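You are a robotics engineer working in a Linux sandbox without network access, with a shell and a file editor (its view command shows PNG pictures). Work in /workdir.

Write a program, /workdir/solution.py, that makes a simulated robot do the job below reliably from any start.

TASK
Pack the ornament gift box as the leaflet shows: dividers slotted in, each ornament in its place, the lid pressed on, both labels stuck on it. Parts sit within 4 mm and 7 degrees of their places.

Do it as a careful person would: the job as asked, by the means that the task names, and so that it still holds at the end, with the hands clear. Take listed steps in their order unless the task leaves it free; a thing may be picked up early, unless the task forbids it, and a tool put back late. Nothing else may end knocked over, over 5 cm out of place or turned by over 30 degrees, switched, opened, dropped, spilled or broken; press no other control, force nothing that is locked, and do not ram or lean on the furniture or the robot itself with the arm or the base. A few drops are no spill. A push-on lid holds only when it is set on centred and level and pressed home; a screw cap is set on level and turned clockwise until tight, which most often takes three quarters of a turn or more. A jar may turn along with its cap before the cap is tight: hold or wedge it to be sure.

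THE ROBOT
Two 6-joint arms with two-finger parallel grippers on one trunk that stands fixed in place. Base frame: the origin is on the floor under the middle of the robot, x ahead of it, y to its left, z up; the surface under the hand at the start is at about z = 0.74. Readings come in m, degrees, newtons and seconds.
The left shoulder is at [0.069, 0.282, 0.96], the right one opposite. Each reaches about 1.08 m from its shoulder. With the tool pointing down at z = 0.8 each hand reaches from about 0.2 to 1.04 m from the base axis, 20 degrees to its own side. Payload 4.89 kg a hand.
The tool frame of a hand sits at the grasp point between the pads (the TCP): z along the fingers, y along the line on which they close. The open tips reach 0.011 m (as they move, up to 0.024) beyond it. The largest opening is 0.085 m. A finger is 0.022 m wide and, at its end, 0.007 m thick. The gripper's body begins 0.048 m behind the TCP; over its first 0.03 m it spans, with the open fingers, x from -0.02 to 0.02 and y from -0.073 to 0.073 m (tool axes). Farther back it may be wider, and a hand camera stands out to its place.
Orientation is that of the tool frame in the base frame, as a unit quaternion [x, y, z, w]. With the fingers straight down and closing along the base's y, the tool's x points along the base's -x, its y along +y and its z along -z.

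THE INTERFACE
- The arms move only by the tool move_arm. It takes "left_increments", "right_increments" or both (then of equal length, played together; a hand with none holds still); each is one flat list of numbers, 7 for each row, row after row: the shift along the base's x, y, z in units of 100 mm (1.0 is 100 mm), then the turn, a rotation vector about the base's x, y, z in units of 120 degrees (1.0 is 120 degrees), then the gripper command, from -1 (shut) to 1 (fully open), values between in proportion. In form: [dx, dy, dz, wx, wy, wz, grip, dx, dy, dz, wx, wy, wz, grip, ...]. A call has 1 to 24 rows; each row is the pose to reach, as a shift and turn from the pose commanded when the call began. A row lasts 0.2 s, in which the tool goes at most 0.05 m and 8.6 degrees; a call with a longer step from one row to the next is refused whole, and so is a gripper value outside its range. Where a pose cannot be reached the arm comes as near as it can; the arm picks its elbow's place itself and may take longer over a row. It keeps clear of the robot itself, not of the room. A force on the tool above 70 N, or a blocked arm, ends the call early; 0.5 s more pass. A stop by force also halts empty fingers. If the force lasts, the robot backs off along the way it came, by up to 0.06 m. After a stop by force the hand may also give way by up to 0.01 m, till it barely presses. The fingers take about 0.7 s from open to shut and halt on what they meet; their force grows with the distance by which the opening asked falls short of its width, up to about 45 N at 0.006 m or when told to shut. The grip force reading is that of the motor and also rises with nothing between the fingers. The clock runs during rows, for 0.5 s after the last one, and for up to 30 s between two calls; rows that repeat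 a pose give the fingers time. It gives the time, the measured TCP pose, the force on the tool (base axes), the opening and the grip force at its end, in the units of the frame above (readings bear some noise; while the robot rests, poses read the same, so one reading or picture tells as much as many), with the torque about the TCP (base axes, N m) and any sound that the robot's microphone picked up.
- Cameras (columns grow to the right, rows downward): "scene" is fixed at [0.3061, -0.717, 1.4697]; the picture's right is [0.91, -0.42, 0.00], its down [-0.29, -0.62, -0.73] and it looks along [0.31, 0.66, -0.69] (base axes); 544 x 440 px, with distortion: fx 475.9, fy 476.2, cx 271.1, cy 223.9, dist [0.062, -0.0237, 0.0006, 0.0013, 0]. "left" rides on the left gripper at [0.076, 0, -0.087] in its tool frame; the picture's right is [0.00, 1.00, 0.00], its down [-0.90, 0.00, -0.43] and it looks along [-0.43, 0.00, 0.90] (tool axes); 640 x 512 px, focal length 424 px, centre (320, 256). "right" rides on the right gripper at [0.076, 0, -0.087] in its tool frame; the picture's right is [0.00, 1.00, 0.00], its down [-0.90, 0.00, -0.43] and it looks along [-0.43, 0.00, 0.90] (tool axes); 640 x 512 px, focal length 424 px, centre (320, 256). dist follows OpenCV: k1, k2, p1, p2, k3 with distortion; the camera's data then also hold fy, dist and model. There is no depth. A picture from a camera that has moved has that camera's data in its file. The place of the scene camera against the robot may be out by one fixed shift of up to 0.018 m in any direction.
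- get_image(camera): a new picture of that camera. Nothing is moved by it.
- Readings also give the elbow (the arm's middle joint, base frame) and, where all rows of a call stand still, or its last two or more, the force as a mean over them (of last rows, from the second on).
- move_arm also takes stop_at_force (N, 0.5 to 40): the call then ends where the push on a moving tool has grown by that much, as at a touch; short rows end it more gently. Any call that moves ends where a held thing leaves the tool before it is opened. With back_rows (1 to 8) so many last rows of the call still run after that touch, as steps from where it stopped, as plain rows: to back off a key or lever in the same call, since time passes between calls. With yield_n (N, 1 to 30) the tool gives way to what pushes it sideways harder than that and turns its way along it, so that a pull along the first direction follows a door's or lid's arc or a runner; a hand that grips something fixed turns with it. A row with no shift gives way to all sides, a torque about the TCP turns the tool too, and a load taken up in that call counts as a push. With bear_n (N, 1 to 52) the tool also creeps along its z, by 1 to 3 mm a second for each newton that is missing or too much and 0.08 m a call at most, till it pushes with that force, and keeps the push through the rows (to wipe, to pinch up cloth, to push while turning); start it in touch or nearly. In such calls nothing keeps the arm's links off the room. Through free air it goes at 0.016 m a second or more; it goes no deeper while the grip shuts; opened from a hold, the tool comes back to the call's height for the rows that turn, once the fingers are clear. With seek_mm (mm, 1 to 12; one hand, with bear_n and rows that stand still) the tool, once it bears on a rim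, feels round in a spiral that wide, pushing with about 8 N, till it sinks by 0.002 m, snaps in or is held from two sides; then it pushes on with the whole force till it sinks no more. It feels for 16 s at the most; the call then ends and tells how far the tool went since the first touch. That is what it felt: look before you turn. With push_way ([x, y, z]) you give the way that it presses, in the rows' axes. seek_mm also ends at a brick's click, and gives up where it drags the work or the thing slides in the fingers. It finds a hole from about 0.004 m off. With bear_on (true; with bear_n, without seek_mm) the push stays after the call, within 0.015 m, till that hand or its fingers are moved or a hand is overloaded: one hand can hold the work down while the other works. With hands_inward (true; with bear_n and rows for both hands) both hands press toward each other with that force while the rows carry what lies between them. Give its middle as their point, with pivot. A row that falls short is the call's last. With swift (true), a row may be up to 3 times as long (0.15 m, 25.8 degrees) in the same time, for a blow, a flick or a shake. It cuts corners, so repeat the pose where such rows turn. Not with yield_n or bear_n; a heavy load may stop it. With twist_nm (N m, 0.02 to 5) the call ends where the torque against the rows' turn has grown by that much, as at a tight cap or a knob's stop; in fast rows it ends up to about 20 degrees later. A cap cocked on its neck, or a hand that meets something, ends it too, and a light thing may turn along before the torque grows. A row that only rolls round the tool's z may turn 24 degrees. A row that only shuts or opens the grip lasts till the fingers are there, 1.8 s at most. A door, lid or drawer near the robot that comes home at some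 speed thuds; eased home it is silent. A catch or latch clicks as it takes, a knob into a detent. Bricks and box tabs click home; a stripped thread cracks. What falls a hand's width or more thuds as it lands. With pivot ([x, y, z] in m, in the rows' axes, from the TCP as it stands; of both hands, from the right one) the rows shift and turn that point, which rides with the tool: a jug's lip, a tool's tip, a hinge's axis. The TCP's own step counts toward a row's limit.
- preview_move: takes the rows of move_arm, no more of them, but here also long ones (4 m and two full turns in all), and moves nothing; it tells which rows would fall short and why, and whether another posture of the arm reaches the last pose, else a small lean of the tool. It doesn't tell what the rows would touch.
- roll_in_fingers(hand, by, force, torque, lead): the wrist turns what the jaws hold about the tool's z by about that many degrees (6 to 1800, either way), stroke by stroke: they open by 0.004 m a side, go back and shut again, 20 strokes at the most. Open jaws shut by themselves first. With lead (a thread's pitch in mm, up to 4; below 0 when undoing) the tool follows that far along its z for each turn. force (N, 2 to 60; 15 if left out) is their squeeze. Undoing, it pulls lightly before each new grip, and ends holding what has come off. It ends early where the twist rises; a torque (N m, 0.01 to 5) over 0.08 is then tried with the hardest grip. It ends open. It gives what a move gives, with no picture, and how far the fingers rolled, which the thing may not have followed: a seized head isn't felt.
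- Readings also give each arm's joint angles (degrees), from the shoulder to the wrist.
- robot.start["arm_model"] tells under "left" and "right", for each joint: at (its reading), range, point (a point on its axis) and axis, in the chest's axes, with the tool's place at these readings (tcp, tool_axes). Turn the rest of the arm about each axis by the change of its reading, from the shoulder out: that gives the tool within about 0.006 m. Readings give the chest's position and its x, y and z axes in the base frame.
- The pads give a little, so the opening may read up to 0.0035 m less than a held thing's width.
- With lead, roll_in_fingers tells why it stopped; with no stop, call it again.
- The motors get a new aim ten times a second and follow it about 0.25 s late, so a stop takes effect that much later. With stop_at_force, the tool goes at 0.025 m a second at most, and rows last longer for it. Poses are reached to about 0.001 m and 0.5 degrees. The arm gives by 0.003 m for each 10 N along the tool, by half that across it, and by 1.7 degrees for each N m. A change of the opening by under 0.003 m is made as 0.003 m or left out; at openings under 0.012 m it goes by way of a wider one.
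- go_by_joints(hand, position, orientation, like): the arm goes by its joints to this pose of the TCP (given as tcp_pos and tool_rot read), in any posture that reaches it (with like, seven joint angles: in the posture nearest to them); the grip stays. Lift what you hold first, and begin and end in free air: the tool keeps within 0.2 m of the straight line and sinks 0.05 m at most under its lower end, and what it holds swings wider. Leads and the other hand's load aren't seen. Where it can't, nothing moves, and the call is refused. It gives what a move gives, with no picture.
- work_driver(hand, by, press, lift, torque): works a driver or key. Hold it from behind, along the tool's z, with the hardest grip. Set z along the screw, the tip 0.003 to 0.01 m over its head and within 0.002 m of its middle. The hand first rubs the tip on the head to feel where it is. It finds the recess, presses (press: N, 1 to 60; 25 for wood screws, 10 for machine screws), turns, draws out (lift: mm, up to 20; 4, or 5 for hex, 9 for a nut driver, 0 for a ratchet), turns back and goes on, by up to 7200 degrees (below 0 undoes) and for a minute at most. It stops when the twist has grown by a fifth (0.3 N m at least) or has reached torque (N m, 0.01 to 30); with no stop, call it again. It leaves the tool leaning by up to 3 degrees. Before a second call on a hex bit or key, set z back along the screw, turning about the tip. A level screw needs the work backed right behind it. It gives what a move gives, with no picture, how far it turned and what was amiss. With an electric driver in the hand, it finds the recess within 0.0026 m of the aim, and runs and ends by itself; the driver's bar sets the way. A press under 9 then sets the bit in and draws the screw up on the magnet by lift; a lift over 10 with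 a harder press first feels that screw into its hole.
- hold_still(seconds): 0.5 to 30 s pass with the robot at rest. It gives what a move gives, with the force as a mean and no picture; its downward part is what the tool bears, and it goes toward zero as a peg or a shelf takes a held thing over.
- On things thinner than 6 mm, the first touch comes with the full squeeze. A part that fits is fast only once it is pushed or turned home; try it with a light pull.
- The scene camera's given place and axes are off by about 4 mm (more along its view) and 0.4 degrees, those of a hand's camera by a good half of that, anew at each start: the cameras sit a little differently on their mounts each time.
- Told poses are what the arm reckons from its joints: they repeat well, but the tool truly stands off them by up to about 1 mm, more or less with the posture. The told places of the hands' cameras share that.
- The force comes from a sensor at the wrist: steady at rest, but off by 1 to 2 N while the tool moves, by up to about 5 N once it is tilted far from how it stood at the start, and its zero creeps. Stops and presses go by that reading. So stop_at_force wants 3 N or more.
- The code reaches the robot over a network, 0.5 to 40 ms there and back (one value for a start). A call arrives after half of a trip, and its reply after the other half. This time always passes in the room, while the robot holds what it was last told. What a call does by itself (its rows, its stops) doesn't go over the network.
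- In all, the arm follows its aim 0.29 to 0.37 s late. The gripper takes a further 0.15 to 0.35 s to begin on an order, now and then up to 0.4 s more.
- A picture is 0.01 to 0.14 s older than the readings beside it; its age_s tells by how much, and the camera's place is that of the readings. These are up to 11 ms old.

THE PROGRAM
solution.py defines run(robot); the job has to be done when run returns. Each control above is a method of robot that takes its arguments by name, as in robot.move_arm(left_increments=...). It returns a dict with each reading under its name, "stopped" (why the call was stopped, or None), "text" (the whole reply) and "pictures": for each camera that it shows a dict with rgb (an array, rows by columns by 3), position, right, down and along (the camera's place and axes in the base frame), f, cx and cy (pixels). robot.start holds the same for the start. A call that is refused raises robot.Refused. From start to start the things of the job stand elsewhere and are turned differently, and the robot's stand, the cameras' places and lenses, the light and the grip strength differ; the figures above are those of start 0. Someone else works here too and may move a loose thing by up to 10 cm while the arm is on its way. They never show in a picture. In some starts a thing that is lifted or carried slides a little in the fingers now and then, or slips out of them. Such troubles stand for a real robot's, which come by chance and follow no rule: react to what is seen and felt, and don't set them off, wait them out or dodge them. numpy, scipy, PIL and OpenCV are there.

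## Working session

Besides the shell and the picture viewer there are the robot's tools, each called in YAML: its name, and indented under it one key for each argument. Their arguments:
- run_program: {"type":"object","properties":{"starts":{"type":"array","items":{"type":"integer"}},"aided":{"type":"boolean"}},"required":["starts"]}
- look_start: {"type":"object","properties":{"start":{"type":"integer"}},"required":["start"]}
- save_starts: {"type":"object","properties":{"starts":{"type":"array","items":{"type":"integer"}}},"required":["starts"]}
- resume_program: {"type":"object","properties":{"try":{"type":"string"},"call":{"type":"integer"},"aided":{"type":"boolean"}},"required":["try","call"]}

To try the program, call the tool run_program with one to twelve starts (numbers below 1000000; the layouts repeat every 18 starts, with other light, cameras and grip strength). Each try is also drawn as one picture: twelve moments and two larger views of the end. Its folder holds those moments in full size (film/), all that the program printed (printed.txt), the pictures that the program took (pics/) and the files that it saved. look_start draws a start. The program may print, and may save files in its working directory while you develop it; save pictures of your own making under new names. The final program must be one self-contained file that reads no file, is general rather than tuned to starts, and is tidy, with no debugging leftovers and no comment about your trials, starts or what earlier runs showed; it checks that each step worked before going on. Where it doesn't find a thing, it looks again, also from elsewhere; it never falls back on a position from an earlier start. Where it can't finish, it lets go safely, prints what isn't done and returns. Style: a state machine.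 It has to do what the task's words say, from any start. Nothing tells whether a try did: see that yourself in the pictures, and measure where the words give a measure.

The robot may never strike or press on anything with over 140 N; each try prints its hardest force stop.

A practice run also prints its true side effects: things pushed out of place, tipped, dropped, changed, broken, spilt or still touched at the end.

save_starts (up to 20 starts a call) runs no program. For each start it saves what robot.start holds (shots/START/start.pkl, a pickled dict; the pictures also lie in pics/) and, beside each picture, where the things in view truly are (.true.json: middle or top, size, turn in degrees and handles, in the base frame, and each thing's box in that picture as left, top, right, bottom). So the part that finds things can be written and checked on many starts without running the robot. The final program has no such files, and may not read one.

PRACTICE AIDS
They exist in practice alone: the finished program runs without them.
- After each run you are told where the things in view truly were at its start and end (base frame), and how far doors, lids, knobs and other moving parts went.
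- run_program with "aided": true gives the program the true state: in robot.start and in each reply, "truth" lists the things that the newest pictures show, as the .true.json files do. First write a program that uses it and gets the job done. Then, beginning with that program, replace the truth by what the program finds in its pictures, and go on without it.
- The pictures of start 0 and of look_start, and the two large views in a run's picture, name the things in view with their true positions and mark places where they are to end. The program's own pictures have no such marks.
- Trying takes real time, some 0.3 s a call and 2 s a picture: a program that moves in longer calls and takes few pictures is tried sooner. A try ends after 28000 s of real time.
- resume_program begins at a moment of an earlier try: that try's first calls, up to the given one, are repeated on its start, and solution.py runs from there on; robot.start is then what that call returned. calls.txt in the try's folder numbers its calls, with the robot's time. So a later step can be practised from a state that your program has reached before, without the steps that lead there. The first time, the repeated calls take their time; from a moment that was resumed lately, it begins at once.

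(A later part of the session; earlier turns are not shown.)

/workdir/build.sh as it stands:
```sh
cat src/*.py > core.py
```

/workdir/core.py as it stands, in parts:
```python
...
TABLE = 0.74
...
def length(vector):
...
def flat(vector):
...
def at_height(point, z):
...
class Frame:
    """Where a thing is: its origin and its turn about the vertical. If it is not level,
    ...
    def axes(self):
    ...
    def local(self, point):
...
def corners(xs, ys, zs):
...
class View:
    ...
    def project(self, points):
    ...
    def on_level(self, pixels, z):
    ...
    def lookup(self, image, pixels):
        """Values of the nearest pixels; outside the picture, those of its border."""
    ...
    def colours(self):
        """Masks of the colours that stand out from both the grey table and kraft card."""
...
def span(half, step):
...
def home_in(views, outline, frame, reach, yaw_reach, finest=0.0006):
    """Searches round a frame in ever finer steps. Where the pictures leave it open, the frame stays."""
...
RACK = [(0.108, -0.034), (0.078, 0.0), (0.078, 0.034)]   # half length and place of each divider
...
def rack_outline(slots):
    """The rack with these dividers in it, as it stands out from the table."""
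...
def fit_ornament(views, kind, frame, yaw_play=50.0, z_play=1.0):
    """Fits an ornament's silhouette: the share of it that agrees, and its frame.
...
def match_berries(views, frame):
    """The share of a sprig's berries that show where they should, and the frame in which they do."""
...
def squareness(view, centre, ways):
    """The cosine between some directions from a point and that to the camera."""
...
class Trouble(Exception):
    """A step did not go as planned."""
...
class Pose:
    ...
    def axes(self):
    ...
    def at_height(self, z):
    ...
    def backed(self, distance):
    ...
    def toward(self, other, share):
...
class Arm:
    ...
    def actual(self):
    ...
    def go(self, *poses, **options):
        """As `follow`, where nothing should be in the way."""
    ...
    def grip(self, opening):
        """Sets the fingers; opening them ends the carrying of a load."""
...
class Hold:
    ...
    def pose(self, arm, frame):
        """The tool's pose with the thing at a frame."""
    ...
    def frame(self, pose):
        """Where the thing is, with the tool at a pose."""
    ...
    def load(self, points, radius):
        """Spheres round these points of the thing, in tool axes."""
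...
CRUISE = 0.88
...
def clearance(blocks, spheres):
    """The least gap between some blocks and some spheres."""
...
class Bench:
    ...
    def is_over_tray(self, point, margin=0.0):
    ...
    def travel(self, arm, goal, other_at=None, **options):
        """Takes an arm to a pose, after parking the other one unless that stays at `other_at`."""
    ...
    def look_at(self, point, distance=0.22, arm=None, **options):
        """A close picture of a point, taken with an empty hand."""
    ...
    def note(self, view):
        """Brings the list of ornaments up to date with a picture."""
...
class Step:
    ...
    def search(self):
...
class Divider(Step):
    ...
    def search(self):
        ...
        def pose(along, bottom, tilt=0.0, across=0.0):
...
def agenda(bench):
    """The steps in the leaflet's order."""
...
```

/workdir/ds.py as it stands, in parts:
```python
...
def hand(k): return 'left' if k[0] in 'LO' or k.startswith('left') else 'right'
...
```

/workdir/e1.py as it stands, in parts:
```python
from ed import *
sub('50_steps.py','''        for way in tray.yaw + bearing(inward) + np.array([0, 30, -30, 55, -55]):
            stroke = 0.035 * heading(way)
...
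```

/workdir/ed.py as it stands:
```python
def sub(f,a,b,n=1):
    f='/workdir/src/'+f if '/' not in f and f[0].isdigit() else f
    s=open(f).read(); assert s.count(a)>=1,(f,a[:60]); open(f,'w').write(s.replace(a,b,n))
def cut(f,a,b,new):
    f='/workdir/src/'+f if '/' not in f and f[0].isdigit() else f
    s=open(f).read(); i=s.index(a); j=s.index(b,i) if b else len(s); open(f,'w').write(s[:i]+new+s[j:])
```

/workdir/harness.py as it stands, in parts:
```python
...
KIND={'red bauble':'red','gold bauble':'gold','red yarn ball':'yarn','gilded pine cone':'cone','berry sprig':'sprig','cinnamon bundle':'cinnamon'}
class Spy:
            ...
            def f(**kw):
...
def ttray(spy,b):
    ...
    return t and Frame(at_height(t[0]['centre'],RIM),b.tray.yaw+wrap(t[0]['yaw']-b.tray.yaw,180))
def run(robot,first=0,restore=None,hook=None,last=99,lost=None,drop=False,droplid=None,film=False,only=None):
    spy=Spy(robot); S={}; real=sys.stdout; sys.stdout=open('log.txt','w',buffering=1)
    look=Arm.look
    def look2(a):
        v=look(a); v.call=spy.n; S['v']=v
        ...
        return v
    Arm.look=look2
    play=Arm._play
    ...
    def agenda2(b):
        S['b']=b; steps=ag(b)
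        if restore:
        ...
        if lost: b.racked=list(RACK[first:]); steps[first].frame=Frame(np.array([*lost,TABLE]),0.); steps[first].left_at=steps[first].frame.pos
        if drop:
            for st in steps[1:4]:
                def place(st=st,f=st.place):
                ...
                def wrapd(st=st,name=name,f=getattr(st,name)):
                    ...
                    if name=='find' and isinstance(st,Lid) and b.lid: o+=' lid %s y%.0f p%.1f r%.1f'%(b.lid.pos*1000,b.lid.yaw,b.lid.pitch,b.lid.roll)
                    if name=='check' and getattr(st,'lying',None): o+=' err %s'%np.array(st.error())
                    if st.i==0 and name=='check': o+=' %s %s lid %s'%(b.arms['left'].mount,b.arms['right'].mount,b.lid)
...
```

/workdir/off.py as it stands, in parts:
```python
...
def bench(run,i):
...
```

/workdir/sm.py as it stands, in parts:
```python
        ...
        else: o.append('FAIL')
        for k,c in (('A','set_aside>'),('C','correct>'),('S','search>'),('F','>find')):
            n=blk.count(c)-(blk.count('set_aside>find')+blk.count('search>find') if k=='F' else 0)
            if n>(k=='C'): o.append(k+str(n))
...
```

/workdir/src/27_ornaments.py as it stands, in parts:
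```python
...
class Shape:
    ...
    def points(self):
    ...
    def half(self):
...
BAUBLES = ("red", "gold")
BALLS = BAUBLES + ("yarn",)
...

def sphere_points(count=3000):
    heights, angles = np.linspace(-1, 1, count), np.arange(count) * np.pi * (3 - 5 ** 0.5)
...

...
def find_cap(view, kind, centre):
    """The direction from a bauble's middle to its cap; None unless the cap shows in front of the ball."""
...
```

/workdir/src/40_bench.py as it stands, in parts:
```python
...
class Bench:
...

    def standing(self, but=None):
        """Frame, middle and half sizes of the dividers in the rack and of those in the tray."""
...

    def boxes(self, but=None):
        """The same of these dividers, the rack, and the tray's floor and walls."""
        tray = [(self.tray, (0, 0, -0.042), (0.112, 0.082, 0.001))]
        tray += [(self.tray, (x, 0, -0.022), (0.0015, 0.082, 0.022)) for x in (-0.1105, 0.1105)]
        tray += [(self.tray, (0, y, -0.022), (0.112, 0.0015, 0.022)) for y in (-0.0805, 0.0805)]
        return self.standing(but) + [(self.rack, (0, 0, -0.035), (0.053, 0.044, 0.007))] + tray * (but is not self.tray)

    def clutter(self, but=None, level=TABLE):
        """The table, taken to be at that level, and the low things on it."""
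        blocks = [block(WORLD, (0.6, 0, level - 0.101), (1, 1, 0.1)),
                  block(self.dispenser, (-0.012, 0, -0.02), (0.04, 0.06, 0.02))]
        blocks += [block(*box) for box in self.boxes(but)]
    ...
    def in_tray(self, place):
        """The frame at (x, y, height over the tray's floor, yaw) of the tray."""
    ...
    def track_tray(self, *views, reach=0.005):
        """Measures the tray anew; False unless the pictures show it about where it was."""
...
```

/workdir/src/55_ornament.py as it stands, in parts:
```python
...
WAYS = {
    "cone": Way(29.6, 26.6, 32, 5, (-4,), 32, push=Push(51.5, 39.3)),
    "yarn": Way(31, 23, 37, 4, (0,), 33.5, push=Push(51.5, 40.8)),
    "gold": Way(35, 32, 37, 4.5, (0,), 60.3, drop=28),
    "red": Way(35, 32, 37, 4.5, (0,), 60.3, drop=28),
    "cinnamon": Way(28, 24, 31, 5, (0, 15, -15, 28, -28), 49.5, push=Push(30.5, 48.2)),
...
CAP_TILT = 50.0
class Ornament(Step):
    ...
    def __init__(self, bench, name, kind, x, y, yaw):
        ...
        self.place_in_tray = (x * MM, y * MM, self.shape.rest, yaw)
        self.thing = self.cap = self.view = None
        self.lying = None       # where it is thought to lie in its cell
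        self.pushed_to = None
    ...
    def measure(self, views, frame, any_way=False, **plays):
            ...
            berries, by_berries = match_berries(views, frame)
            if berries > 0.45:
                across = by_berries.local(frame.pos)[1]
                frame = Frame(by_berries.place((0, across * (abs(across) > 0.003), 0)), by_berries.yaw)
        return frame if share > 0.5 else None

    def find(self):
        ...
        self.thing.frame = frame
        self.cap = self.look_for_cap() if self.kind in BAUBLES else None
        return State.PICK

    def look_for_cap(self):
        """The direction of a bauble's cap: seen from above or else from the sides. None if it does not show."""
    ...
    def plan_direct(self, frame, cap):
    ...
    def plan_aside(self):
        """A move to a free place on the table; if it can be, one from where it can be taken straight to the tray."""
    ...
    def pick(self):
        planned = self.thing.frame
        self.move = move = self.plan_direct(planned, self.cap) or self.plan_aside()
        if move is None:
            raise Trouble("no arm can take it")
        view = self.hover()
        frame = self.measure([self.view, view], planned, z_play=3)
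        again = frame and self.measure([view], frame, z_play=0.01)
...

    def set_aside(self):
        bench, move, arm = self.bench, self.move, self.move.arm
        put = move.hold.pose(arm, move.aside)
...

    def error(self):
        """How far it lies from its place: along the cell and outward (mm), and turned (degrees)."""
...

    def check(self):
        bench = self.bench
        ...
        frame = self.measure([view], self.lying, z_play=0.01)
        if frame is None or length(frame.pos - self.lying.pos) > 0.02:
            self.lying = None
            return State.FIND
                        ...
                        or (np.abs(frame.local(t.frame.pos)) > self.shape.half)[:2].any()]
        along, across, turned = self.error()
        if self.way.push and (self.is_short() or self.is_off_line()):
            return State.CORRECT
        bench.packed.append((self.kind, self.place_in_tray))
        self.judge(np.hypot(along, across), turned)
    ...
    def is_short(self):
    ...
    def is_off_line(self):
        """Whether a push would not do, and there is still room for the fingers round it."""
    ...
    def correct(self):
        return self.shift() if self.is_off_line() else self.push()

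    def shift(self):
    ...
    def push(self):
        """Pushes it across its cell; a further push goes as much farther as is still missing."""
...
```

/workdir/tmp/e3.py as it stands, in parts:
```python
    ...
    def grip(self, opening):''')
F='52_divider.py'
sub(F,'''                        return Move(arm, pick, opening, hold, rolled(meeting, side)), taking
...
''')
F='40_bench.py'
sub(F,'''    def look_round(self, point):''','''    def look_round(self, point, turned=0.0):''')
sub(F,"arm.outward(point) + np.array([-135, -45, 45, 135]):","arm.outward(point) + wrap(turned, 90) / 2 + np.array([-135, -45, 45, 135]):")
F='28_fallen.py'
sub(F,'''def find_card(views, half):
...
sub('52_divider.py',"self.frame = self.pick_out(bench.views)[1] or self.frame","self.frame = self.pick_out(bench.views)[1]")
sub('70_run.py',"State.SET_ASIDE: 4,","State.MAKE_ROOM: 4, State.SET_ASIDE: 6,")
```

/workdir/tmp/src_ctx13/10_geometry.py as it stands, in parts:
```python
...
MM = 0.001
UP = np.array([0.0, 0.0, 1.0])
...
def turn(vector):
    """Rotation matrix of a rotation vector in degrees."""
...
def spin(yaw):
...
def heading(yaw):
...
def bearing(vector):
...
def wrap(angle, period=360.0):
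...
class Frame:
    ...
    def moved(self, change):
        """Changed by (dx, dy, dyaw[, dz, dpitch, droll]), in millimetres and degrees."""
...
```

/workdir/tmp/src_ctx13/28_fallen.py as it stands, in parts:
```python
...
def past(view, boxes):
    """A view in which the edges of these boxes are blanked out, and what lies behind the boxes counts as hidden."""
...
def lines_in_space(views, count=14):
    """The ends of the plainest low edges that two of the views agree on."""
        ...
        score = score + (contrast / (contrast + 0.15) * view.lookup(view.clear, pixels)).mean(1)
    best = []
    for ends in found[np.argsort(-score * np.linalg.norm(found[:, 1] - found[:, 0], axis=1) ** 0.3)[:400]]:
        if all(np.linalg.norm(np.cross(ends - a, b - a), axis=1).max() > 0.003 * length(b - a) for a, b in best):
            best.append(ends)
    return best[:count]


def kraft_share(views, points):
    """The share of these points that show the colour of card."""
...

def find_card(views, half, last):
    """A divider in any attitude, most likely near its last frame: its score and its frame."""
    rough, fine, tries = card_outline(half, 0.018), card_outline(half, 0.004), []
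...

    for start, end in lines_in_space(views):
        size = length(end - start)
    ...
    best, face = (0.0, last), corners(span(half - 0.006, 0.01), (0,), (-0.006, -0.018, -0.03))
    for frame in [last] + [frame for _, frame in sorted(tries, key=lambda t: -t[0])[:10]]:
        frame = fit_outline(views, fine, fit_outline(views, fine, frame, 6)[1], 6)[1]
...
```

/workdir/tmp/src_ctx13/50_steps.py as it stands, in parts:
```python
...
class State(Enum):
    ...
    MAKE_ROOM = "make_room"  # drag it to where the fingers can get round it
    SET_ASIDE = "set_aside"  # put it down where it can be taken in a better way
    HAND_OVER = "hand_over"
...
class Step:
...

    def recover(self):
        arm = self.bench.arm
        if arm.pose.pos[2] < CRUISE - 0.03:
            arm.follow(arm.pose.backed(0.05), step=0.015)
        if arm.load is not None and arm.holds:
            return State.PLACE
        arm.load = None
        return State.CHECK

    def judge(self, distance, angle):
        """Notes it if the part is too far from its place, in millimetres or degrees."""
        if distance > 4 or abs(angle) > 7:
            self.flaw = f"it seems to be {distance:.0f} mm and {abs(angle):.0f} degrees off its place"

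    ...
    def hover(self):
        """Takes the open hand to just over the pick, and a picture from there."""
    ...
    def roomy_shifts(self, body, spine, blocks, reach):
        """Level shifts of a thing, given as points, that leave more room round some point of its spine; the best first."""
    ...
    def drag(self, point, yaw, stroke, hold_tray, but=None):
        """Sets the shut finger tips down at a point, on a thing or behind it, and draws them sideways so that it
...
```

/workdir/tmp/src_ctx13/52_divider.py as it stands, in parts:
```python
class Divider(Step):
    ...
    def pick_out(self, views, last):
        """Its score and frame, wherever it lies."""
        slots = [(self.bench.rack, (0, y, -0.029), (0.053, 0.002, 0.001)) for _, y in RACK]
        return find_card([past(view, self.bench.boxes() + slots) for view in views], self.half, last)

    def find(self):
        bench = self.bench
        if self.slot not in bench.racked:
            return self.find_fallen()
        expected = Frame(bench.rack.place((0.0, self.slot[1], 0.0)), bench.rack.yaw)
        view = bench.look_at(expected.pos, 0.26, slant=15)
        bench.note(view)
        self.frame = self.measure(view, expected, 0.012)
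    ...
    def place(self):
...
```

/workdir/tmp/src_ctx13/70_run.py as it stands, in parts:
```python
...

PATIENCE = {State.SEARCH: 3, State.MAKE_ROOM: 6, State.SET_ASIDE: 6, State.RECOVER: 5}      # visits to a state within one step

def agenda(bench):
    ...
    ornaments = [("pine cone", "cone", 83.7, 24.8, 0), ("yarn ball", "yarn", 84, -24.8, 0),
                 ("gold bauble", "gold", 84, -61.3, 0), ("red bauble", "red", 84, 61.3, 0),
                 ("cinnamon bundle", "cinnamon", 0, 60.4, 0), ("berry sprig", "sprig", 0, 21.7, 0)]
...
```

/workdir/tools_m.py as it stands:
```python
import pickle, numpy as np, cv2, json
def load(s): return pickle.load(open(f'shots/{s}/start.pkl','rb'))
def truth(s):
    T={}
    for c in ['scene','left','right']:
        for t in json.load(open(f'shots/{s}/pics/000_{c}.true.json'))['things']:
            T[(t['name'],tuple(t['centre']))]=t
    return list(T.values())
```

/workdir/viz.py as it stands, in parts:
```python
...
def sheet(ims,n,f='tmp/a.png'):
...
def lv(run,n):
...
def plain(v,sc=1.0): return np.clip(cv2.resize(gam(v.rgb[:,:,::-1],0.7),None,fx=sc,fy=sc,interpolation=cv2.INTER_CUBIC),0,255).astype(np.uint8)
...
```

```bash
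cd /workdir && python3 - <<'EOF'
from ed import *
cut('40_bench.py','    def standing(self, but=None):','    def clutter(','''    def boxes(self, but=None):
        """Frame, middle and half sizes of the rack, the tray's floor and walls, and the dividers that stand in them."""
        rack = [(self.rack, (0, 0, -0.035), (0.053, 0.044, 0.007))]
        rack += [(self.rack, (0, slot[1], -0.018), (slot[0], 0.0015, 0.018)) for slot in self.racked if slot is not but]
        tray = [(self.tray, (0, 0, -0.042), (0.112, 0.082, 0.001))]
        tray += [(self.tray, (x, 0, -0.022), (0.0015, 0.082, 0.022)) for x in (-0.1105, 0.1105)]
        tray += [(self.tray, (0, y, -0.022), (0.112, 0.0015, 0.022)) for y in (-0.0805, 0.0805)]
        tray += [(self.in_tray(place), (0, 0, -0.018), (half, 0.0015, 0.018)) for half, place in self.slotted]
        return rack * (but is not self.rack) + tray * (but is not self.tray)

''')
sub('52_divider.py','''        slots = [(self.bench.rack, (0, y, -0.029), (0.053, 0.002, 0.001)) for _, y in RACK]
        return find_card([past(view, self.bench.boxes() + slots) for view in views], self.half, last)
''','''        bench = self.bench
        slots = [(bench.rack, (0, y, -0.029), (0.053, 0.002, 0.001)) for _, y in RACK]
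        blanked, with_rack = ([past(view, boxes) for view in views]
                              for boxes in (bench.boxes() + slots, bench.boxes(but=bench.rack)))
        return find_card(blanked, lines_in_space(blanked) + lines_in_space(with_rack), self.half, last)
''')
sub('28_fallen.py','''def find_card(views, half, last):
    """A divider in any attitude, most likely near its last frame: its score and its frame."""''','''def find_card(views, lines, half, last):
    """A divider that has an edge on one of the lines, most likely near its last frame: its score and its frame."""''')
sub('28_fallen.py','for start, end in lines_in_space(views):','for start, end in lines:')
sub('28_fallen.py','sorted(tries, key=lambda t: -t[0])[:10]]','sorted(tries, key=lambda t: -t[0])[:14]]')
sub('28_fallen.py','    return best[:count]\n','    return best[:count]\n')
EOF
sh build.sh; cat > t_fall6.py <<'EOF'
from off import *
import re,sys,os,time
from multiprocessing import Pool
def job(a):
    R,i,n0,n=a
    try:
        b=bench(R,i); st=agenda(b)[i]; b.racked=[r for r in b.racked if r is not st.slot]
        ns=sorted(int(f[1:5]) for f in os.listdir(R) if f[0]=='v' and f.endswith('pkl') and n0<int(f[1:5])<=n)[:4]
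        vs=[lv(R,k) for k in ns]; b.tray=ttray(vs[-1]) or vs[-1].tray; b.track_tray(*vs,reach=.02); rs=0
        if b.racked:
            rs,rack=home_in(vs,rack_outline(b.racked),b.rack,.012,6.); b.rack=rack if rs>.2 else b.rack
        tr=[x for v in vs for x in v.truth if x['name'].endswith(' divider') and (x['name'][0]=='l')==(i==1)]
        near=min(tr,key=lambda x:length(flat(np.array(x['centre'])-np.mean([v.on_level(v.centre,TABLE) for v in vs],0))))
        last=Frame(at_height(near['centre'],.9),0.)
        def E(f): return min([length(f.place((0,0,-.018))-x['centre']) for x in tr]+[9])*1000
        t0=time.process_time(); s,f=st.pick_out(vs,last); t0=time.process_time()-t0
        bx=b.boxes; b.boxes=lambda but=None: bx(but)+[(f,(0,0,-.018),(st.half,.0015,.018))]
        s2,f2=st.pick_out(vs,last)
        return '%s #%d @%d s%.2f e%.0f | other %.2f e%.0f | rack %.2f cpu %.0f'%(R[5:],i,n,s,E(f),s2,E(f2),rs,t0)
    except Exception as e: return '%s %r'%(a,e)
jobs=[]
for R in sorted(sum([glob.glob('runs/'+a+'*') for a in sys.argv[1:]],[])):
    seen=set(); n0=0
    for l in open(R+'/log.txt'):
        if l[0]=='#': i=int(l[1:3])
        m=re.match(r'\s+find>\w+ @(\d+).*LOOSE',l)
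        if m and (i not in seen): seen.add(i); jobs.append((R,i,n0,int(m[1])))
        m=re.match(r'\s+\w+>\w+ @(\d+)',l)
        if m: n0=int(m[1])
with Pool(2) as p:
    for r in p.imap(job,jobs): print(r,flush=True)
EOF
timeout 570 python3 t_fall6.py 084 085 086
```

```text
084_start11 #1 @59 s0.75 e1 | other 0.45 e254 | rack 0.29 cpu 30
084_start11 #2 @111 s0.72 e2 | other 0.46 e232 | rack 0.30 cpu 9
084_start11 #3 @158 s0.69 e2 | other 0.41 e233 | rack 0.00 cpu 12
084_start14 #1 @60 s0.75 e1 | other 0.34 e220 | rack 0.32 cpu 44
084_start14 #2 @110 s0.83 e2 | other 0.43 e184 | rack 0.39 cpu 12
084_start14 #3 @173 s0.78 e1 | other 0.18 e121 | rack 0.00 cpu 17
084_start15 #1 @59 s0.86 e1 | other 0.30 e292 | rack 0.35 cpu 35
084_start15 #2 @123 s0.73 e1 | other 0.33 e254 | rack 0.32 cpu 16
084_start15 #3 @170 s0.77 e1 | other 0.30 e70 | rack 0.00 cpu 13
084_start16 #1 @59 s0.88 e2 | other 0.31 e185 | rack 0.38 cpu 21
084_start16 #2 @122 s0.77 e1 | other 0.45 e257 | rack 0.31 cpu 13
084_start16 #3 @170 s0.78 e1 | other 0.21 e56 | rack 0.00 cpu 16
084_start5 #1 @59 s0.87 e1 | other 0.39 e181 | rack 0.41 cpu 29
084_start5 #2 @110 s0.81 e1 | other 0.46 e107 | rack 0.36 cpu 14
084_start5 #3 @172 s0.25 e110 | other 0.76 e1 | rack 0.00 cpu 15
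084_start6 #1 @59 s0.81 e2 | other 0.47 e172 | rack 0.39 cpu 28
084_start6 #2 @125 s0.85 e1 | other 0.12 e60 | rack 0.37 cpu 9
084_start6 #3 @173 s0.82 e1 | other 0.40 e208 | rack 0.00 cpu 18
084_start8 #1 @59 s0.86 e1 | other 0.34 e163 | rack 0.36 cpu 21
084_start8 #2 @127 s0.78 e1 | other 0.19 e67 | rack 0.37 cpu 13
084_start8 #3 @175 s0.78 e1 | other 0.30 e99 | rack 0.00 cpu 14
084_start9 #1 @59 s0.75 e1 | other 0.39 e231 | rack 0.35 cpu 22
084_start9 #2 @111 s0.87 e1 | other 0.31 e250 | rack 0.38 cpu 10
084_start9 #3 @159 s0.79 e1 | other 0.25 e207 | rack 0.00 cpu 15
085_start51 #3 @116 s0.79 e1 | other 0.30 e243 | rack 0.00 cpu 14
086_start42 #1 @58 s0.71 e2 | other 0.17 e130 | rack 0.27 cpu 30
086_start46 #2 @91 s0.55 e1 | other 0.38 e8 | rack 0.25 cpu 13
('runs/086_start46', 3, 269, 271) ValueError('need at least one array to concatenate')
```

```bash
cd /workdir; grep -n "def pick_out" -A8 src/52_divider.py; sed -n '/^#3/,/^#4/p' runs/084_start5/log.txt | cut -c1-160; cat > t_fall7.py <<'EOF'
from off import *
R='runs/084_start5'; i=3
b=bench(R,i); st=agenda(b)[i]; b.racked=[]
import os
ns=sorted(int(f[1:5]) for f in os.listdir(R) if f[0]=='v' and f.endswith('pkl') and 162<int(f[1:5])<=172)[:4]
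vs=[lv(R,k) for k in ns]; print(ns); b.tray=ttray(vs[-1]) or vs[-1].tray; b.track_tray(*vs,reach=.02)
tr=[x for x in vs[0].truth if x['name'].endswith(' divider')]; print([(x['centre'],x['yaw'],x['tilt']) for x in tr])
pv=[past(v,b.boxes()) for v in vs]
for a,c in lines_in_space(pv): print((a*1000).round(),(c*1000).round(),round(length(a-c)*1000))
sheet([plain(v,.7) for v in vs],2)
EOF
python3 t_fall7.py
```

```text
26:    def pick_out(self, views, last):
27-        """Its score and frame, wherever it lies."""
28-        bench = self.bench
29-        slots = [(bench.rack, (0, y, -0.029), (0.053, 0.002, 0.001)) for _, y in RACK]
30-        blanked, with_rack = ([past(view, boxes) for view in views]
31-                              for boxes in (bench.boxes() + slots, bench.boxes(but=bench.rack)))
32-        return find_card(blanked, lines_in_space(blanked) + lines_in_space(with_rack), self.half, last)
33-
34-    def find(self):
#3 the second short divider  @151 t=349
   find>pick @153 cpu 0
   pick>place @161 cpu 0 left lean 52 yaw -88 open 18 w 2.8 
the second short divider: test drop
   recover>find @164 cpu 0
   find>search @172 cpu 12 LOOSE p11 r-6 z108 e95.3 t90
   search>find @191 cpu 20
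   find>search @209 cpu 20 LOOSE p-12 r43 z44 e83.2 t90
   search>find @229 cpu 18
   find>pick @246 cpu 26 LOOSE p0 r88 z16 e0.7 t90
   pick>hand_over @256 cpu 1 left lean 20 yaw 107 open 45 w 36.0 ASIDE
   hand_over>place @266 cpu 0
   place>check @280 cpu 0 trayerr [ 0.9 -0.9 -0.3]
   check>done @288 cpu 0 trayerr [ 1.1 -0.2 -0.3]
The box is packed.
calls 289 pics 71 t 692.1
[166, 168, 170, 172]
[([0.637, -0.037, 0.762], 128.0, 0), ([0.602, 0.009, 0.762], 37.0, 0), ([0.939, 0.029, 0.755], -73.0, 90)]
[818. 131. 745.] [961. 129. 745.] 144
[838. 130. 741.] [963. 128. 741.] 126
[820. 130. 749.] [963. 129. 743.] 143
[998. -60. 755.] [1006.   21.  768.] 82
[832. 132. 741.] [960. 128. 745.] 128
[893. -53. 756.] [890.  46. 755.] 98
[895.  27. 754.] [897. -52. 754.] 78
[818. 131. 745.] [962. 130. 740.] 144
[894.  42. 749.] [898. -70. 748.] 112
[820. 130. 750.] [963. 128. 747.] 142
[894. -59. 759.] [891.  46. 759.] 105
[821. 128. 754.] [962. 130. 741.] 141
[818. 131. 745.] [961. 127. 752.] 143
[894.  47. 750.] [897. -62. 752.] 110
```

View /workdir/tmp/a.png

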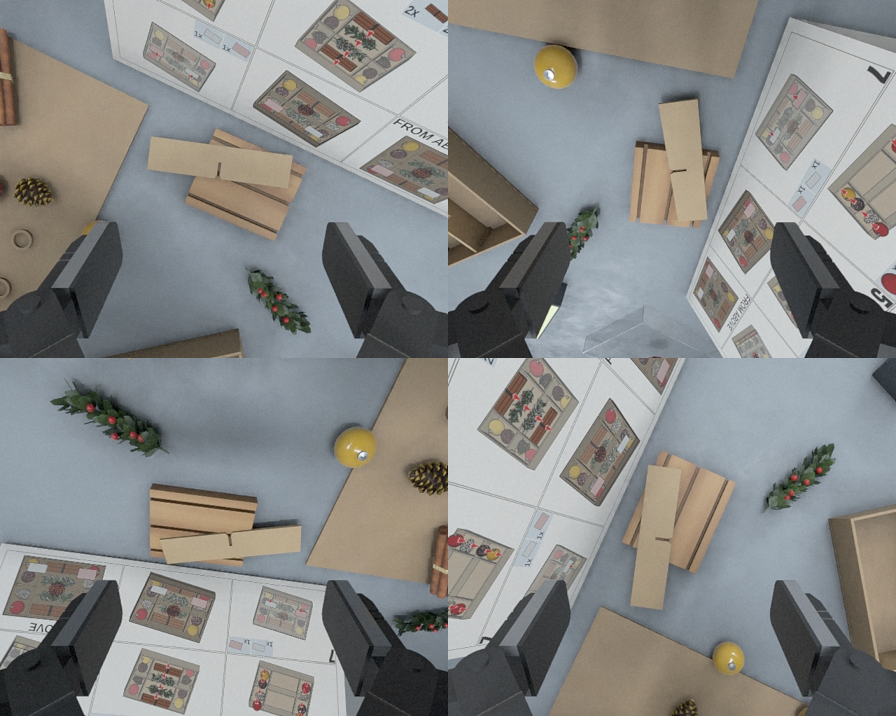

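```bash
cd /workdir && python3 - <<'EOF'
from ed import *
cut('28_fallen.py','    best = []\n    for ends in found[','def kraft_share','''    best, flatter = [], np.array([1.0, 1.0, 0.22])      # heights are the least sure, so they tell lines apart least
    for ends in flatter * found[np.argsort(-score * np.linalg.norm(found[:, 1] - found[:, 0], axis=1) ** 0.3)[:600]]:
        if all(np.linalg.norm(np.cross(ends - a, b - a), axis=1).max() > 0.004 * length(b - a) for a, b in best):
            best.append(ends)
    return [ends / flatter for ends in best[:count]]


''')
EOF
sh build.sh; sed -i 's/^        bx=b.boxes.*$/        s2,f2=s,f/; /^        s2,f2=st.pick_out(vs,last)/d' t_fall6.py; timeout 570 python3 t_fall6.py 084 085 086 083 | cut -d'|' -f1,3 | paste - - 
```

```text
083_start1 #2 @77 s0.58 e1 | rack 0.29 cpu 14	084_start11 #1 @59 s0.75 e1 | rack 0.29 cpu 14
084_start11 #2 @111 s0.72 e2 | rack 0.30 cpu 11	084_start11 #3 @158 s0.69 e2 | rack 0.00 cpu 15
084_start14 #1 @60 s0.75 e1 | rack 0.32 cpu 27	084_start14 #2 @110 s0.83 e2 | rack 0.39 cpu 14
084_start14 #3 @173 s0.78 e1 | rack 0.00 cpu 15	084_start15 #1 @59 s0.86 e1 | rack 0.35 cpu 30
084_start15 #2 @123 s0.73 e1 | rack 0.32 cpu 14	084_start15 #3 @170 s0.77 e1 | rack 0.00 cpu 13
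084_start16 #1 @59 s0.88 e2 | rack 0.38 cpu 28	084_start16 #2 @122 s0.77 e1 | rack 0.31 cpu 13
084_start16 #3 @170 s0.78 e1 | rack 0.00 cpu 13	084_start5 #1 @59 s0.87 e1 | rack 0.41 cpu 18
084_start5 #2 @110 s0.81 e1 | rack 0.36 cpu 15	084_start5 #3 @172 s0.76 e1 | rack 0.00 cpu 16
084_start6 #1 @59 s0.81 e2 | rack 0.39 cpu 29	084_start6 #2 @125 s0.85 e1 | rack 0.37 cpu 12
084_start6 #3 @173 s0.82 e1 | rack 0.00 cpu 17	084_start8 #1 @59 s0.86 e1 | rack 0.36 cpu 27
084_start8 #2 @127 s0.78 e1 | rack 0.37 cpu 15	084_start8 #3 @175 s0.78 e1 | rack 0.00 cpu 14
084_start9 #1 @59 s0.75 e1 | rack 0.35 cpu 18	084_start9 #2 @111 s0.87 e1 | rack 0.38 cpu 10
084_start9 #3 @159 s0.79 e1 | rack 0.00 cpu 15	085_start51 #3 @116 s0.79 e1 | rack 0.00 cpu 15
086_start42 #1 @58 s0.71 e2 | rack 0.27 cpu 28	086_start46 #2 @91 s0.55 e1 | rack 0.25 cpu 15
('runs/086_start46', 3, 269, 271) ValueError('need at least one array to concatenate')	
```

```bash
cd /workdir; awk '$1>=249 && $1<=265' runs/086_start43/moves.txt | cut -c1-150; python3 - <<'EOF'
from off import *
import os
R='runs/086_start43'
for n in sorted(int(f[1:5]) for f in os.listdir(R) if f[0]=='v' and f.endswith('pkl') and 247<int(f[1:5])<=266):
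    v=lv(R,n); T=ttray(v)
    for x in v.truth:
        if 'gold' in x['name']: print(n,v.d['tag'][1],np.array(x['centre'])*1000,'tray',T and (T.local(np.array(x['centre']))*1000).round(1),x['yaw'],x['tilt'],'tool',(v.pose.axes.T@(np.array(x['centre'])-v.pose.pos)*1000).round(1))
EOF
```

```text
249 l t485 [447.4 117.9 803.2] F [-1.8  0.7 -0.6] T [  80. -170.  -90.] w 85.1 rows 13 stop None 
251 l t487 [447.4 117.9 803.3] F [-1.7  0.8 -0.4] T [  50. -190.  -70.] w 51.2 rows 2 stop None 
252 l t488 [438.7 125.6 791.9] F [-1.7  1.5 -0.2] T [ -30. -190.  -10.] w 51.2 rows 1 stop None 
253 l t490 [420.3 144.3 769.8] F [-2.   1.3  0.2] T [ -30. -260.  -60.] w 51.2 rows 9 stop 6 
254 l t492 [420.3 144.3 769.9] F [-2.   1.5  0.3] T [ -60. -260.  -50.] w 34.9 rows 2 stop None 
255 l t493 [420.3 144.3 769.9] F [-2.   1.3  0.3] T [ -30. -260.  -70.] w 34.9 rows 2 stop None 
256 l t495 [452.8 112.7 808.3] F [-2.3  1.2 -1. ] T [  50. -190. -100.] w 34.9 rows 6 stop None 
257 l t500 [603.4 -59.6 859.7] F [0.1 0.4 1.1] T [-60.  20.   0.] w 34.9 rows 22 stop None 
258 l t501 [603.6 -59.6 860.1] F [0.1 0.2 1. ] T [-40.  10.   0.] w 34.9 rows 2 stop None 
260 l t502 [604.3 -59.6 828.8] F [0.7 0.3 0.8] T [-60.  90.   0.] w 34.9 rows 1 stop None 
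261 l t504 [604.7 -59.7 807.6] F [0.3 0.7 1.3] T [-120.   40.    0.] w 34.9 rows 6 stop 4 
262 l t506 [604.7 -59.7 807.6] F [0.1 0.7 1.2] T [-120.   10.    0.] w 36.8 rows 2 stop None 
263 l t507 [604.5 -59.6 824. ] F [ 0.1 -0.2  0.5] T [ 10.  20. -20.] w 36.8 rows 3 stop None 
264 l t509 [626.3 -12.7 902.3] F [ 0.8 -0.6  1.3] T [140.  90. -50.] w 85.1 rows 9 stop None 
248 find [409. 154. 760.] tray [125.5 258.2 -24. ] -32.0 0 tool [-19.2  -4.5 108.2]
248 find [727. 108. 763.] tray [ 85.1 -60.5 -21. ] 157.0 50 tool [-25.  316.7 103.8]
250 pick [409. 154. 760.] tray [125.5 258.2 -24. ] -32.0 0 tool [ 0.8 -1.  68.1]
250 pick [727. 108. 763.] tray [ 85.1 -60.5 -21. ] 157.0 50 tool [-163.5  188.7 -132.4]
259 place [604. -62. 843.] tray [-87.1  59.5  59. ] 107.0 50 tool [ 2.4 -0.4 17.1]
259 place [727. 108. 763.] tray [ 85.1 -60.5 -21. ] 157.0 50 tool [-169.8 -120.1   97.4]
265 check [604. -65. 763.] tray [-90.1  59.4 -21. ] 122.0 62 tool [ -1.2  14.1 149.8]
265 check [727. 108. 763.] tray [ 85.1 -60.5 -21. ] 157.0 50 tool [-177.6  -80.1   78.5]
```

```bash
cd /workdir && python3 - <<'EOF'
import re,glob,numpy as np
np.set_printoptions(precision=1,suppress=True,linewidth=200)
for run in ('085','086'):
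  rows=[]
  for d in sorted(glob.glob('runs/%s_*'%run)):
    for blk in open(d+'/log.txt').read().split('\n#'):
        i=blk.lstrip('#').split()[0]
        if i in('8','9','10','11'):
            m=re.search(r'check>done.*err \[([^]]*)\] trayerr \[([^]]*)\] TRUE \[([^]]*)\] tilt (\d+)',blk)
            if m:
                s=1 if i in('8','10') else -1
                e=np.array(m[1].split(),float); t=np.array(m[3].split(),float)
                rows.append((e[0]*s,e[1],t[0]*s-1.9,t[1],int(m[4]),int(d.split('start')[1]),int(i)))
  r=np.array(rows); print(run,len(r),'mean',r.mean(0)[:5],'sd',r.std(0)[:5])
  print(r[(np.hypot(r[:,2],r[:,3])>2.6)|(abs(r[:,4]-50)>3)])
EOF
```

```text
085 40 mean [-0.5 -0.8 -0.4 -0.9 51.2] sd [0.9 0.9 1.  1.1 1.8]
[[-0.4 -2.8 -0.3 -2.9 54.  38.   9. ]
 [-1.8 -1.7 -1.2 -2.5 51.  41.   8. ]
 [-0.6  0.2 -1.4  1.1 55.  41.   9. ]
 [-0.1 -3.5  0.2 -3.5 56.  41.  10. ]
 [ 0.3 -3.   0.3 -4.4 55.  51.   9. ]]
086 36 mean [-0.9 -0.7 -0.9 -0.9 51.6] sd [1.1 0.7 1.2 0.8 2. ]
[[-2.6 -1.7 -1.9 -2.3 50.  37.  10. ]
 [-1.9 -0.5 -1.9 -2.3 50.  37.  11. ]
 [ 3.5 -0.5  4.2 -1.9 62.  43.   9. ]
 [-0.8 -1.6 -1.9 -1.8 51.  43.  10. ]
 [-2.   0.  -2.5 -1.  51.  47.   9. ]
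 [-2.6 -1.3 -2.9 -1.4 51.  47.  11. ]
 [-2.9 -1.  -3.1 -0.4 52.  49.   8. ]
 [-1.2 -1.9 -0.9 -2.7 52.  49.  11. ]
 [-0.9  0.6 -0.2 -0.1 54.  50.   8. ]]
```

```bash
cd /workdir && cat > t_s2.py <<'EOF'
from off import *
import os,sys
from multiprocessing import Pool
def job(f):
    R=os.path.dirname(f); d=pickle.load(open(f,'rb')); out=[]
    if not d['tag'] or 'sprig' not in d['tag'][0] or d['tag'][1] not in('find','check') or not d['truth']: return out
    v=lv(R,int(f[-8:-4]))
    for x in v.truth:
        c=np.array(x['centre'])
        if 'sprig' in x['name'] and length(v.on_level(v.centre,c[2])-c)<.03:
            sh,fr=max((fit_ornament([v],'sprig',Frame(c,x['yaw']-90.+t),z_play=.3) for t in (0,180)),key=lambda a:a[0])
            s,bb=match_berries([v],fr); ac=bb.local(fr.pos)[1]
            g=corners(span(.03,.001),span(.018,.001),(0.005,)); red=v.lookup(v.colours['red'],v.project(fr.place(g)))
            out.append((R[5:],f[-8:-4],d['tag'][1],x['tilt'],sh,s,ac*1000,red.sum(),g[red,1].mean()*1000 if red.any() else 0,np.degrees(np.arccos(squareness(v,c,UP)))))
    return out
fs=sorted(sum([glob.glob('runs/'+a+'*/v0[3-6]*.pkl') for a in sys.argv[1:]],[]))
with Pool(2) as p: rows=sum(p.map(job,fs,20),[])
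up=np.array([r[4:] for r in rows if r[3]<10]); print(len(up),'min',up.min(0),'max',up.max(0),'\n5%',np.percentile(up,5,0),'95%',np.percentile(up,95,0))
for r in rows:
    if r[3]>=10 or r[5]<.6 or abs(r[6])>3: print(*r[:4],np.array(r[4:]))
EOF
python3 t_s2.py 085 086 062 077 044
```

```text
174 min [  0.507   0.817  -1.289 106.     -2.092   1.057] max [  0.864   0.906   1.307 175.      1.346   5.625] 
5% [  0.6     0.826  -1.    116.     -1.475   2.895] 95% [  0.777   0.883   0.999 152.35    0.997   5.014]
044_start6 0418 find 109 [ 0.851  0.19  16.111 34.    10.794  6.353]
044_start6 0447 find 109 [  0.862   0.146  -7.672  28.    -10.821   2.015]
044_start6 0459 find 109 [  0.851   0.148   7.379  29.    -11.31    1.852]
044_start6 0471 find 109 [ 0.862  0.152 -7.951 33.    10.576  1.657]
044_start6 0484 find 109 [ 0.862  0.152  4.123 30.    10.467  2.485]
044_start6 0513 find 109 [  0.851   0.15   -7.032  30.    -10.933   2.293]
044_start7 0467 find 109 [ 0.917  0.312 12.181 35.    -9.229  7.75 ]
044_start7 0479 find 109 [ 0.84   0.396 13.75  53.    10.057  4.098]
044_start7 0491 find 109 [ 0.829  0.388 12.998 49.    -9.714  5.821]
044_start7 0503 find 109 [ 0.829  0.364 13.678 43.    10.07   2.697]
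044_start7 0515 find 109 [ 0.917  0.339 12.463 42.    -9.333  3.938]
044_start7 0524 find 109 [ 0.873  0.346 12.711 42.    -9.548  2.724]
044_start7 0536 find 109 [ 0.862  0.372 13.018 46.     9.804  3.123]
044_start7 0548 find 109 [ 0.851  0.368 13.233 51.    -9.98   3.359]
044_start7 0560 find 71 [  0.683   0.537  10.863 104.     -8.115   2.235]
044_start7 0575 check 109 [ 0.873  0.368 12.968 49.    -9.959  5.04 ]
062_start28 0457 find 109 [ 0.751  0.423 14.323 48.    10.521  3.347]
062_start28 0459 find 109 [  0.818   0.274  -7.462  58.    -10.414   3.037]
062_start28 0461 find 109 [  0.84    0.267  -6.857  58.    -10.328   2.808]
062_start28 0463 find 109 [ 0.84   0.419 14.502 58.    10.879  2.807]
062_start28 0465 find 109 [  0.829   0.268  -6.872  60.    -10.133   2.872]
077_start28 0411 find 109 [ 0.84   0.407 14.761 51.    11.039  3.639]
077_start28 0417 find 86 [  0.751   0.444  -7.884  99.    -11.101   5.94 ]
077_start28 0423 find 71 [  0.766   0.549  12.653 106.      9.491   7.626]
077_start28 0429 find 71 [  0.795   0.544  12.765 110.      9.409   9.438]
085_start37 0449 find 106 [ 0.795  0.178 -7.145 33.    10.697  2.61 ]
085_start37 0466 check 109 [ 0.785  0.164  3.558 32.    10.5    3.975]
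085_start37 0472 check 109 [ 0.807  0.153  3.598 30.    10.6    3.073]
```

```bash
cd /workdir && cat > /tmp/e2.py <<'EOF'
import sys; sys.path.insert(0,'/workdir')
from ed import *
sub('27_ornaments.py','def sphere_points(','''def berry_side(view, frame):
    """The level direction in which a sprig's berries point; None if they are on top."""
    if match_berries([view], frame)[0] > 0.65:
        return None
    spots = corners(span(0.03, MM), span(0.018, MM), (0.005,))
    red = view.lookup(view.colours["red"], view.project(frame.place(spots)))
    return heading(frame.yaw + (90 if spots[red, 1].sum() > 0 else -90))


def sphere_points(''')
sub('50_steps.py','''    SET_ASIDE = "set_aside"''','''    TURN_UP = "turn_up"     # roll it until the right side is up
    SET_ASIDE = "set_aside"''')
O='55_ornament.py'
sub(O,'''        self.thing = self.cap = self.view = None
''','''        self.thing = self.view = None
        self.cap = self.berries = None      # the directions of a bauble's cap, and of berries that are not on top
''')
sub(O,'''            if berries > 0.45:
                across = by_berries.local(frame.pos)[1]
                frame = Frame(by_berries.place((0, across * (abs(across) > 0.003), 0)), by_berries.yaw)
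''','''            frame = by_berries if berries > 0.6 else frame
''')
sub(O,'''        self.cap = self.look_for_cap() if self.kind in BAUBLES else None
        return State.PICK
''','''        self.berries = berry_side(self.view, frame) if self.kind == "sprig" else None
        if self.berries is not None:
            return State.TURN_UP
        if self.move and self.is_near_place(frame):
            self.lying, self.pushed_to = frame, None
            return State.CHECK
        self.cap = self.look_for_cap() if self.kind in BAUBLES else None
        return State.PICK

    def is_near_place(self, frame):
        """Whether it has fallen into its cell in such a way that it can be brought to its place there."""
        along, across, turned = self.error(frame)
        set_down = self.way.down_y - abs(self.place_in_tray[1]) / MM
        return abs(along) < 8 and abs(across - set_down / 2) < abs(set_down) / 2 + 5 and abs(turned) < 15
''')
sub(O,'''        self.move = move = self.plan_direct(planned, self.cap) or self.plan_aside()
        if move is None:
            raise Trouble("no arm can take it")
        view = self.hover()
''','''        move = (self.berries is None and self.plan_direct(planned, self.cap)) or self.plan_aside()
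        if move is None:
            return State.MAKE_ROOM
        self.move = move
        view = self.hover()
''')
sub(O,'''    def set_aside(self):
''','''    def roll(self, frame, shift, yaws):
        """Rolls it by a level shift, under finger tips at one of these yaws. False if the arms cannot do it."""
        top = frame.pos + self.shape.rest * UP - shift / 2
        hold_tray = self.bench.is_over_tray(frame.pos) and self.kind not in BAUBLES
        return any(self.drag(top, yaw, 2 * shift, hold_tray, self.thing) for yaw in yaws)

    def make_room(self):
        frame, reach = self.thing.frame, self.shape.half[0] - self.shape.half[1]
        spine = frame.place(corners((-reach / 2, reach / 2), (0,), (0,)))
        for shift in self.roomy_shifts(frame.place(self.shape.points[::5]), spine, self.bench.clutter(self.thing), 0.021)[:12]:
            if self.roll(frame, shift, bearing(shift) + np.array([0, 90])):
                self.thing.frame = replace(frame, pos=frame.pos + shift)
                return State.FIND
        raise Trouble("no arm can take it")

    def turn_up(self):
        """Rolls a sprig's berries to the top; where there is no room for that, it is set aside first."""
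        frame, shift = self.thing.frame, -0.019 * self.berries
        rolled_to = np.c_[frame.place(self.shape.points) + shift, np.zeros(len(self.shape.points))]
        has_room = self.bench.is_over_tray(frame.pos) or clearance(self.bench.clutter(self.thing)[1:], rolled_to) > 0
        return State.FIND if has_room and self.roll(frame, shift, [bearing(shift)]) else State.PICK

    def set_aside(self):
''')
cut(O,'    def error(self):','    def check(self):','''    def error(self, frame):
        """How far a frame is from its place: along the cell and outward (mm), and turned (degrees)."""
        goal = self.bench.in_tray(self.place_in_tray)
        along, across, _ = (frame.pos - goal.pos) @ spin(self.bench.tray.yaw) / MM
        turned = 0.0 if self.kind in BALLS else wrap(frame.yaw - goal.yaw, 180 if self.kind == "cinnamon" else 360)
        return along, across * np.sign(self.place_in_tray[1]), turned

''')
s=open('/workdir/src/'+O).read().replace('self.error()','self.error(self.lying)'); open('/workdir/src/'+O,'w').write(s)
sub(O,'''        if frame is None or length(frame.pos - self.lying.pos) > 0.02:
''','''        if (frame is None or length(frame.pos - self.lying.pos) > 0.02
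                or (self.kind == "sprig" and berry_side(view, frame) is not None)):
''')
sub(O,'''        if self.way.push and (self.is_short() or self.is_off_line()):
            return State.CORRECT
''','''        if self.kind in BAUBLES and np.hypot(along, across) > 2.8 and self.visits[State.CORRECT] < 2:
            return State.CORRECT
        if self.way.push and (self.is_short() or self.is_off_line()):
            return State.CORRECT
''')
sub(O,'''        return self.shift() if self.is_off_line() else self.push()
''','''        if self.kind in BAUBLES:
            return self.roll_home()
        return self.shift() if self.is_off_line() else self.push()

    def roll_home(self):
        """Rolls a bauble toward its place, as far as is best for both its place and the tilt of its cap."""
        goal, centre = self.bench.in_tray(self.place_in_tray), self.lying.pos
        cap = find_cap(self.bench.look_at(centre, 0.18, slant=25, yaws=goal.yaw + 180 + span(45, 15)), self.kind, centre)
        shift, wanted = flat(goal.pos - centre), goal.axes @ turn([0.0, CAP_TILT, 0.0]) @ UP
        if cap is not None and cap @ wanted > 0.9:
            shift = 0.35 * shift + 0.65 * self.shape.rest * np.cross(np.cross(cap, wanted), UP)
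        self.roll(self.lying, shift, [goal.yaw + 90])
        return State.CHECK
''')
s=open('/workdir/src/'+O).read()
s=s.rstrip('\n')+'''

    def recover(self):
        """What has slipped out is first looked for under the hand."""
        arm = self.bench.arm
        slipped, below = arm.load is not None and not arm.holds, at_height(arm.actual.pos, TABLE + self.shape.rest)
        state = super().recover()
        if slipped:
            self.lying = None
            with suppress(Trouble):
                self.bench.note(self.bench.look_at(below, 0.32))
        return state
'''
open('/workdir/src/'+O,'w').write(s)
sub('70_run.py','"gold", 84, -61.3','"gold", 84.6, -61.3'); sub('70_run.py','"red", 84, 61.3','"red", 84.6, 61.3')
sub('70_run.py','State.MAKE_ROOM: 6,','State.MAKE_ROOM: 6, State.TURN_UP: 6,')
h=open('/workdir/harness.py').read()
h=h.replace('np.array(st.error())','np.array(st.error(st.lying))').replace('film=False,only=None):','film=False,only=None,dropo=(),downy=None,at=(0,1.1)):')
h=h.replace("        if drop:\n","""        if downy: WAYS['gold'].down_y=WAYS['red'].down_y=downy
        for i in dropo:
            def lift(st=steps[i],f=steps[i].lift,i=i):
                rng=np.random.default_rng(int(abs(b.tray.pos[0])*1e6)+i); u=rng.uniform(*at)
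                if hasattr(st,'dropped'): return f()
                st.dropped=1; arm=st.move.arm
                if u<.3: arm.go(st.move.pick.backed(.015+.15*u),step=.012,rest=0)
                else:
                    f(); goal=st.move.hold.pose(arm,st.set_down(st.move.turn) if i>3 else b.in_tray(st.place_in_tray).moved((0,0,st.move.turn))).at_height(CRUISE-.02)
                    b.travel(arm,arm.pose.at_height(CRUISE).toward(goal,min(1,(u-.3)/.7)),rest=0)
                l,ask=arm.load,arm.asked; arm.grip(arm.opening+.012); arm.go(arm.pose.backed(.03)); arm.grip(ask); arm.load=l
                raise Trouble('test drop %.2f'%u)
            steps[i].lift=lift
        if drop:
""")
h=h.replace("                    if name=='check' and getattr(st,'lying',None)","""                    if name=='find' and isinstance(st,Ornament) and st.thing and hasattr(st,'dropped'):
                        xs=[x for x in spy.truth or [] if KIND.get(x['name'])==st.kind]
                        if xs: x=min(xs,key=lambda x:length(st.thing.frame.pos-x['centre'])); o+=' DROPPED at %s e%.1f t%d'%(b.tray.local(x['centre'])*1000,length(st.thing.frame.pos-x['centre'])*1000,x['tilt'])
                    if name=='check' and getattr(st,'lying',None)""")
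open('/workdir/harness.py','w').write(h)
EOF
python3 /tmp/e2.py && sed -i "s/(('A','set_aside>'),/(('A','set_aside>'),('R','make_room>'),('U','turn_up>'),/; s/blk.count('search>find') if/blk.count('search>find')+blk.count('make_room>find')+blk.count('turn_up>find') if/" sm.py && sh sol.sh "dropo=(4,7,8,11,12,14,15)" && python3 -c "import core" && sed -n 1,97p src/10_geometry.py | grep -n "def wrap" -A4
```

```text
44:def wrap(angle, period=360.0):
45-    return (angle + period / 2) % period - period / 2
46-
47-
48-def length(vector):
```

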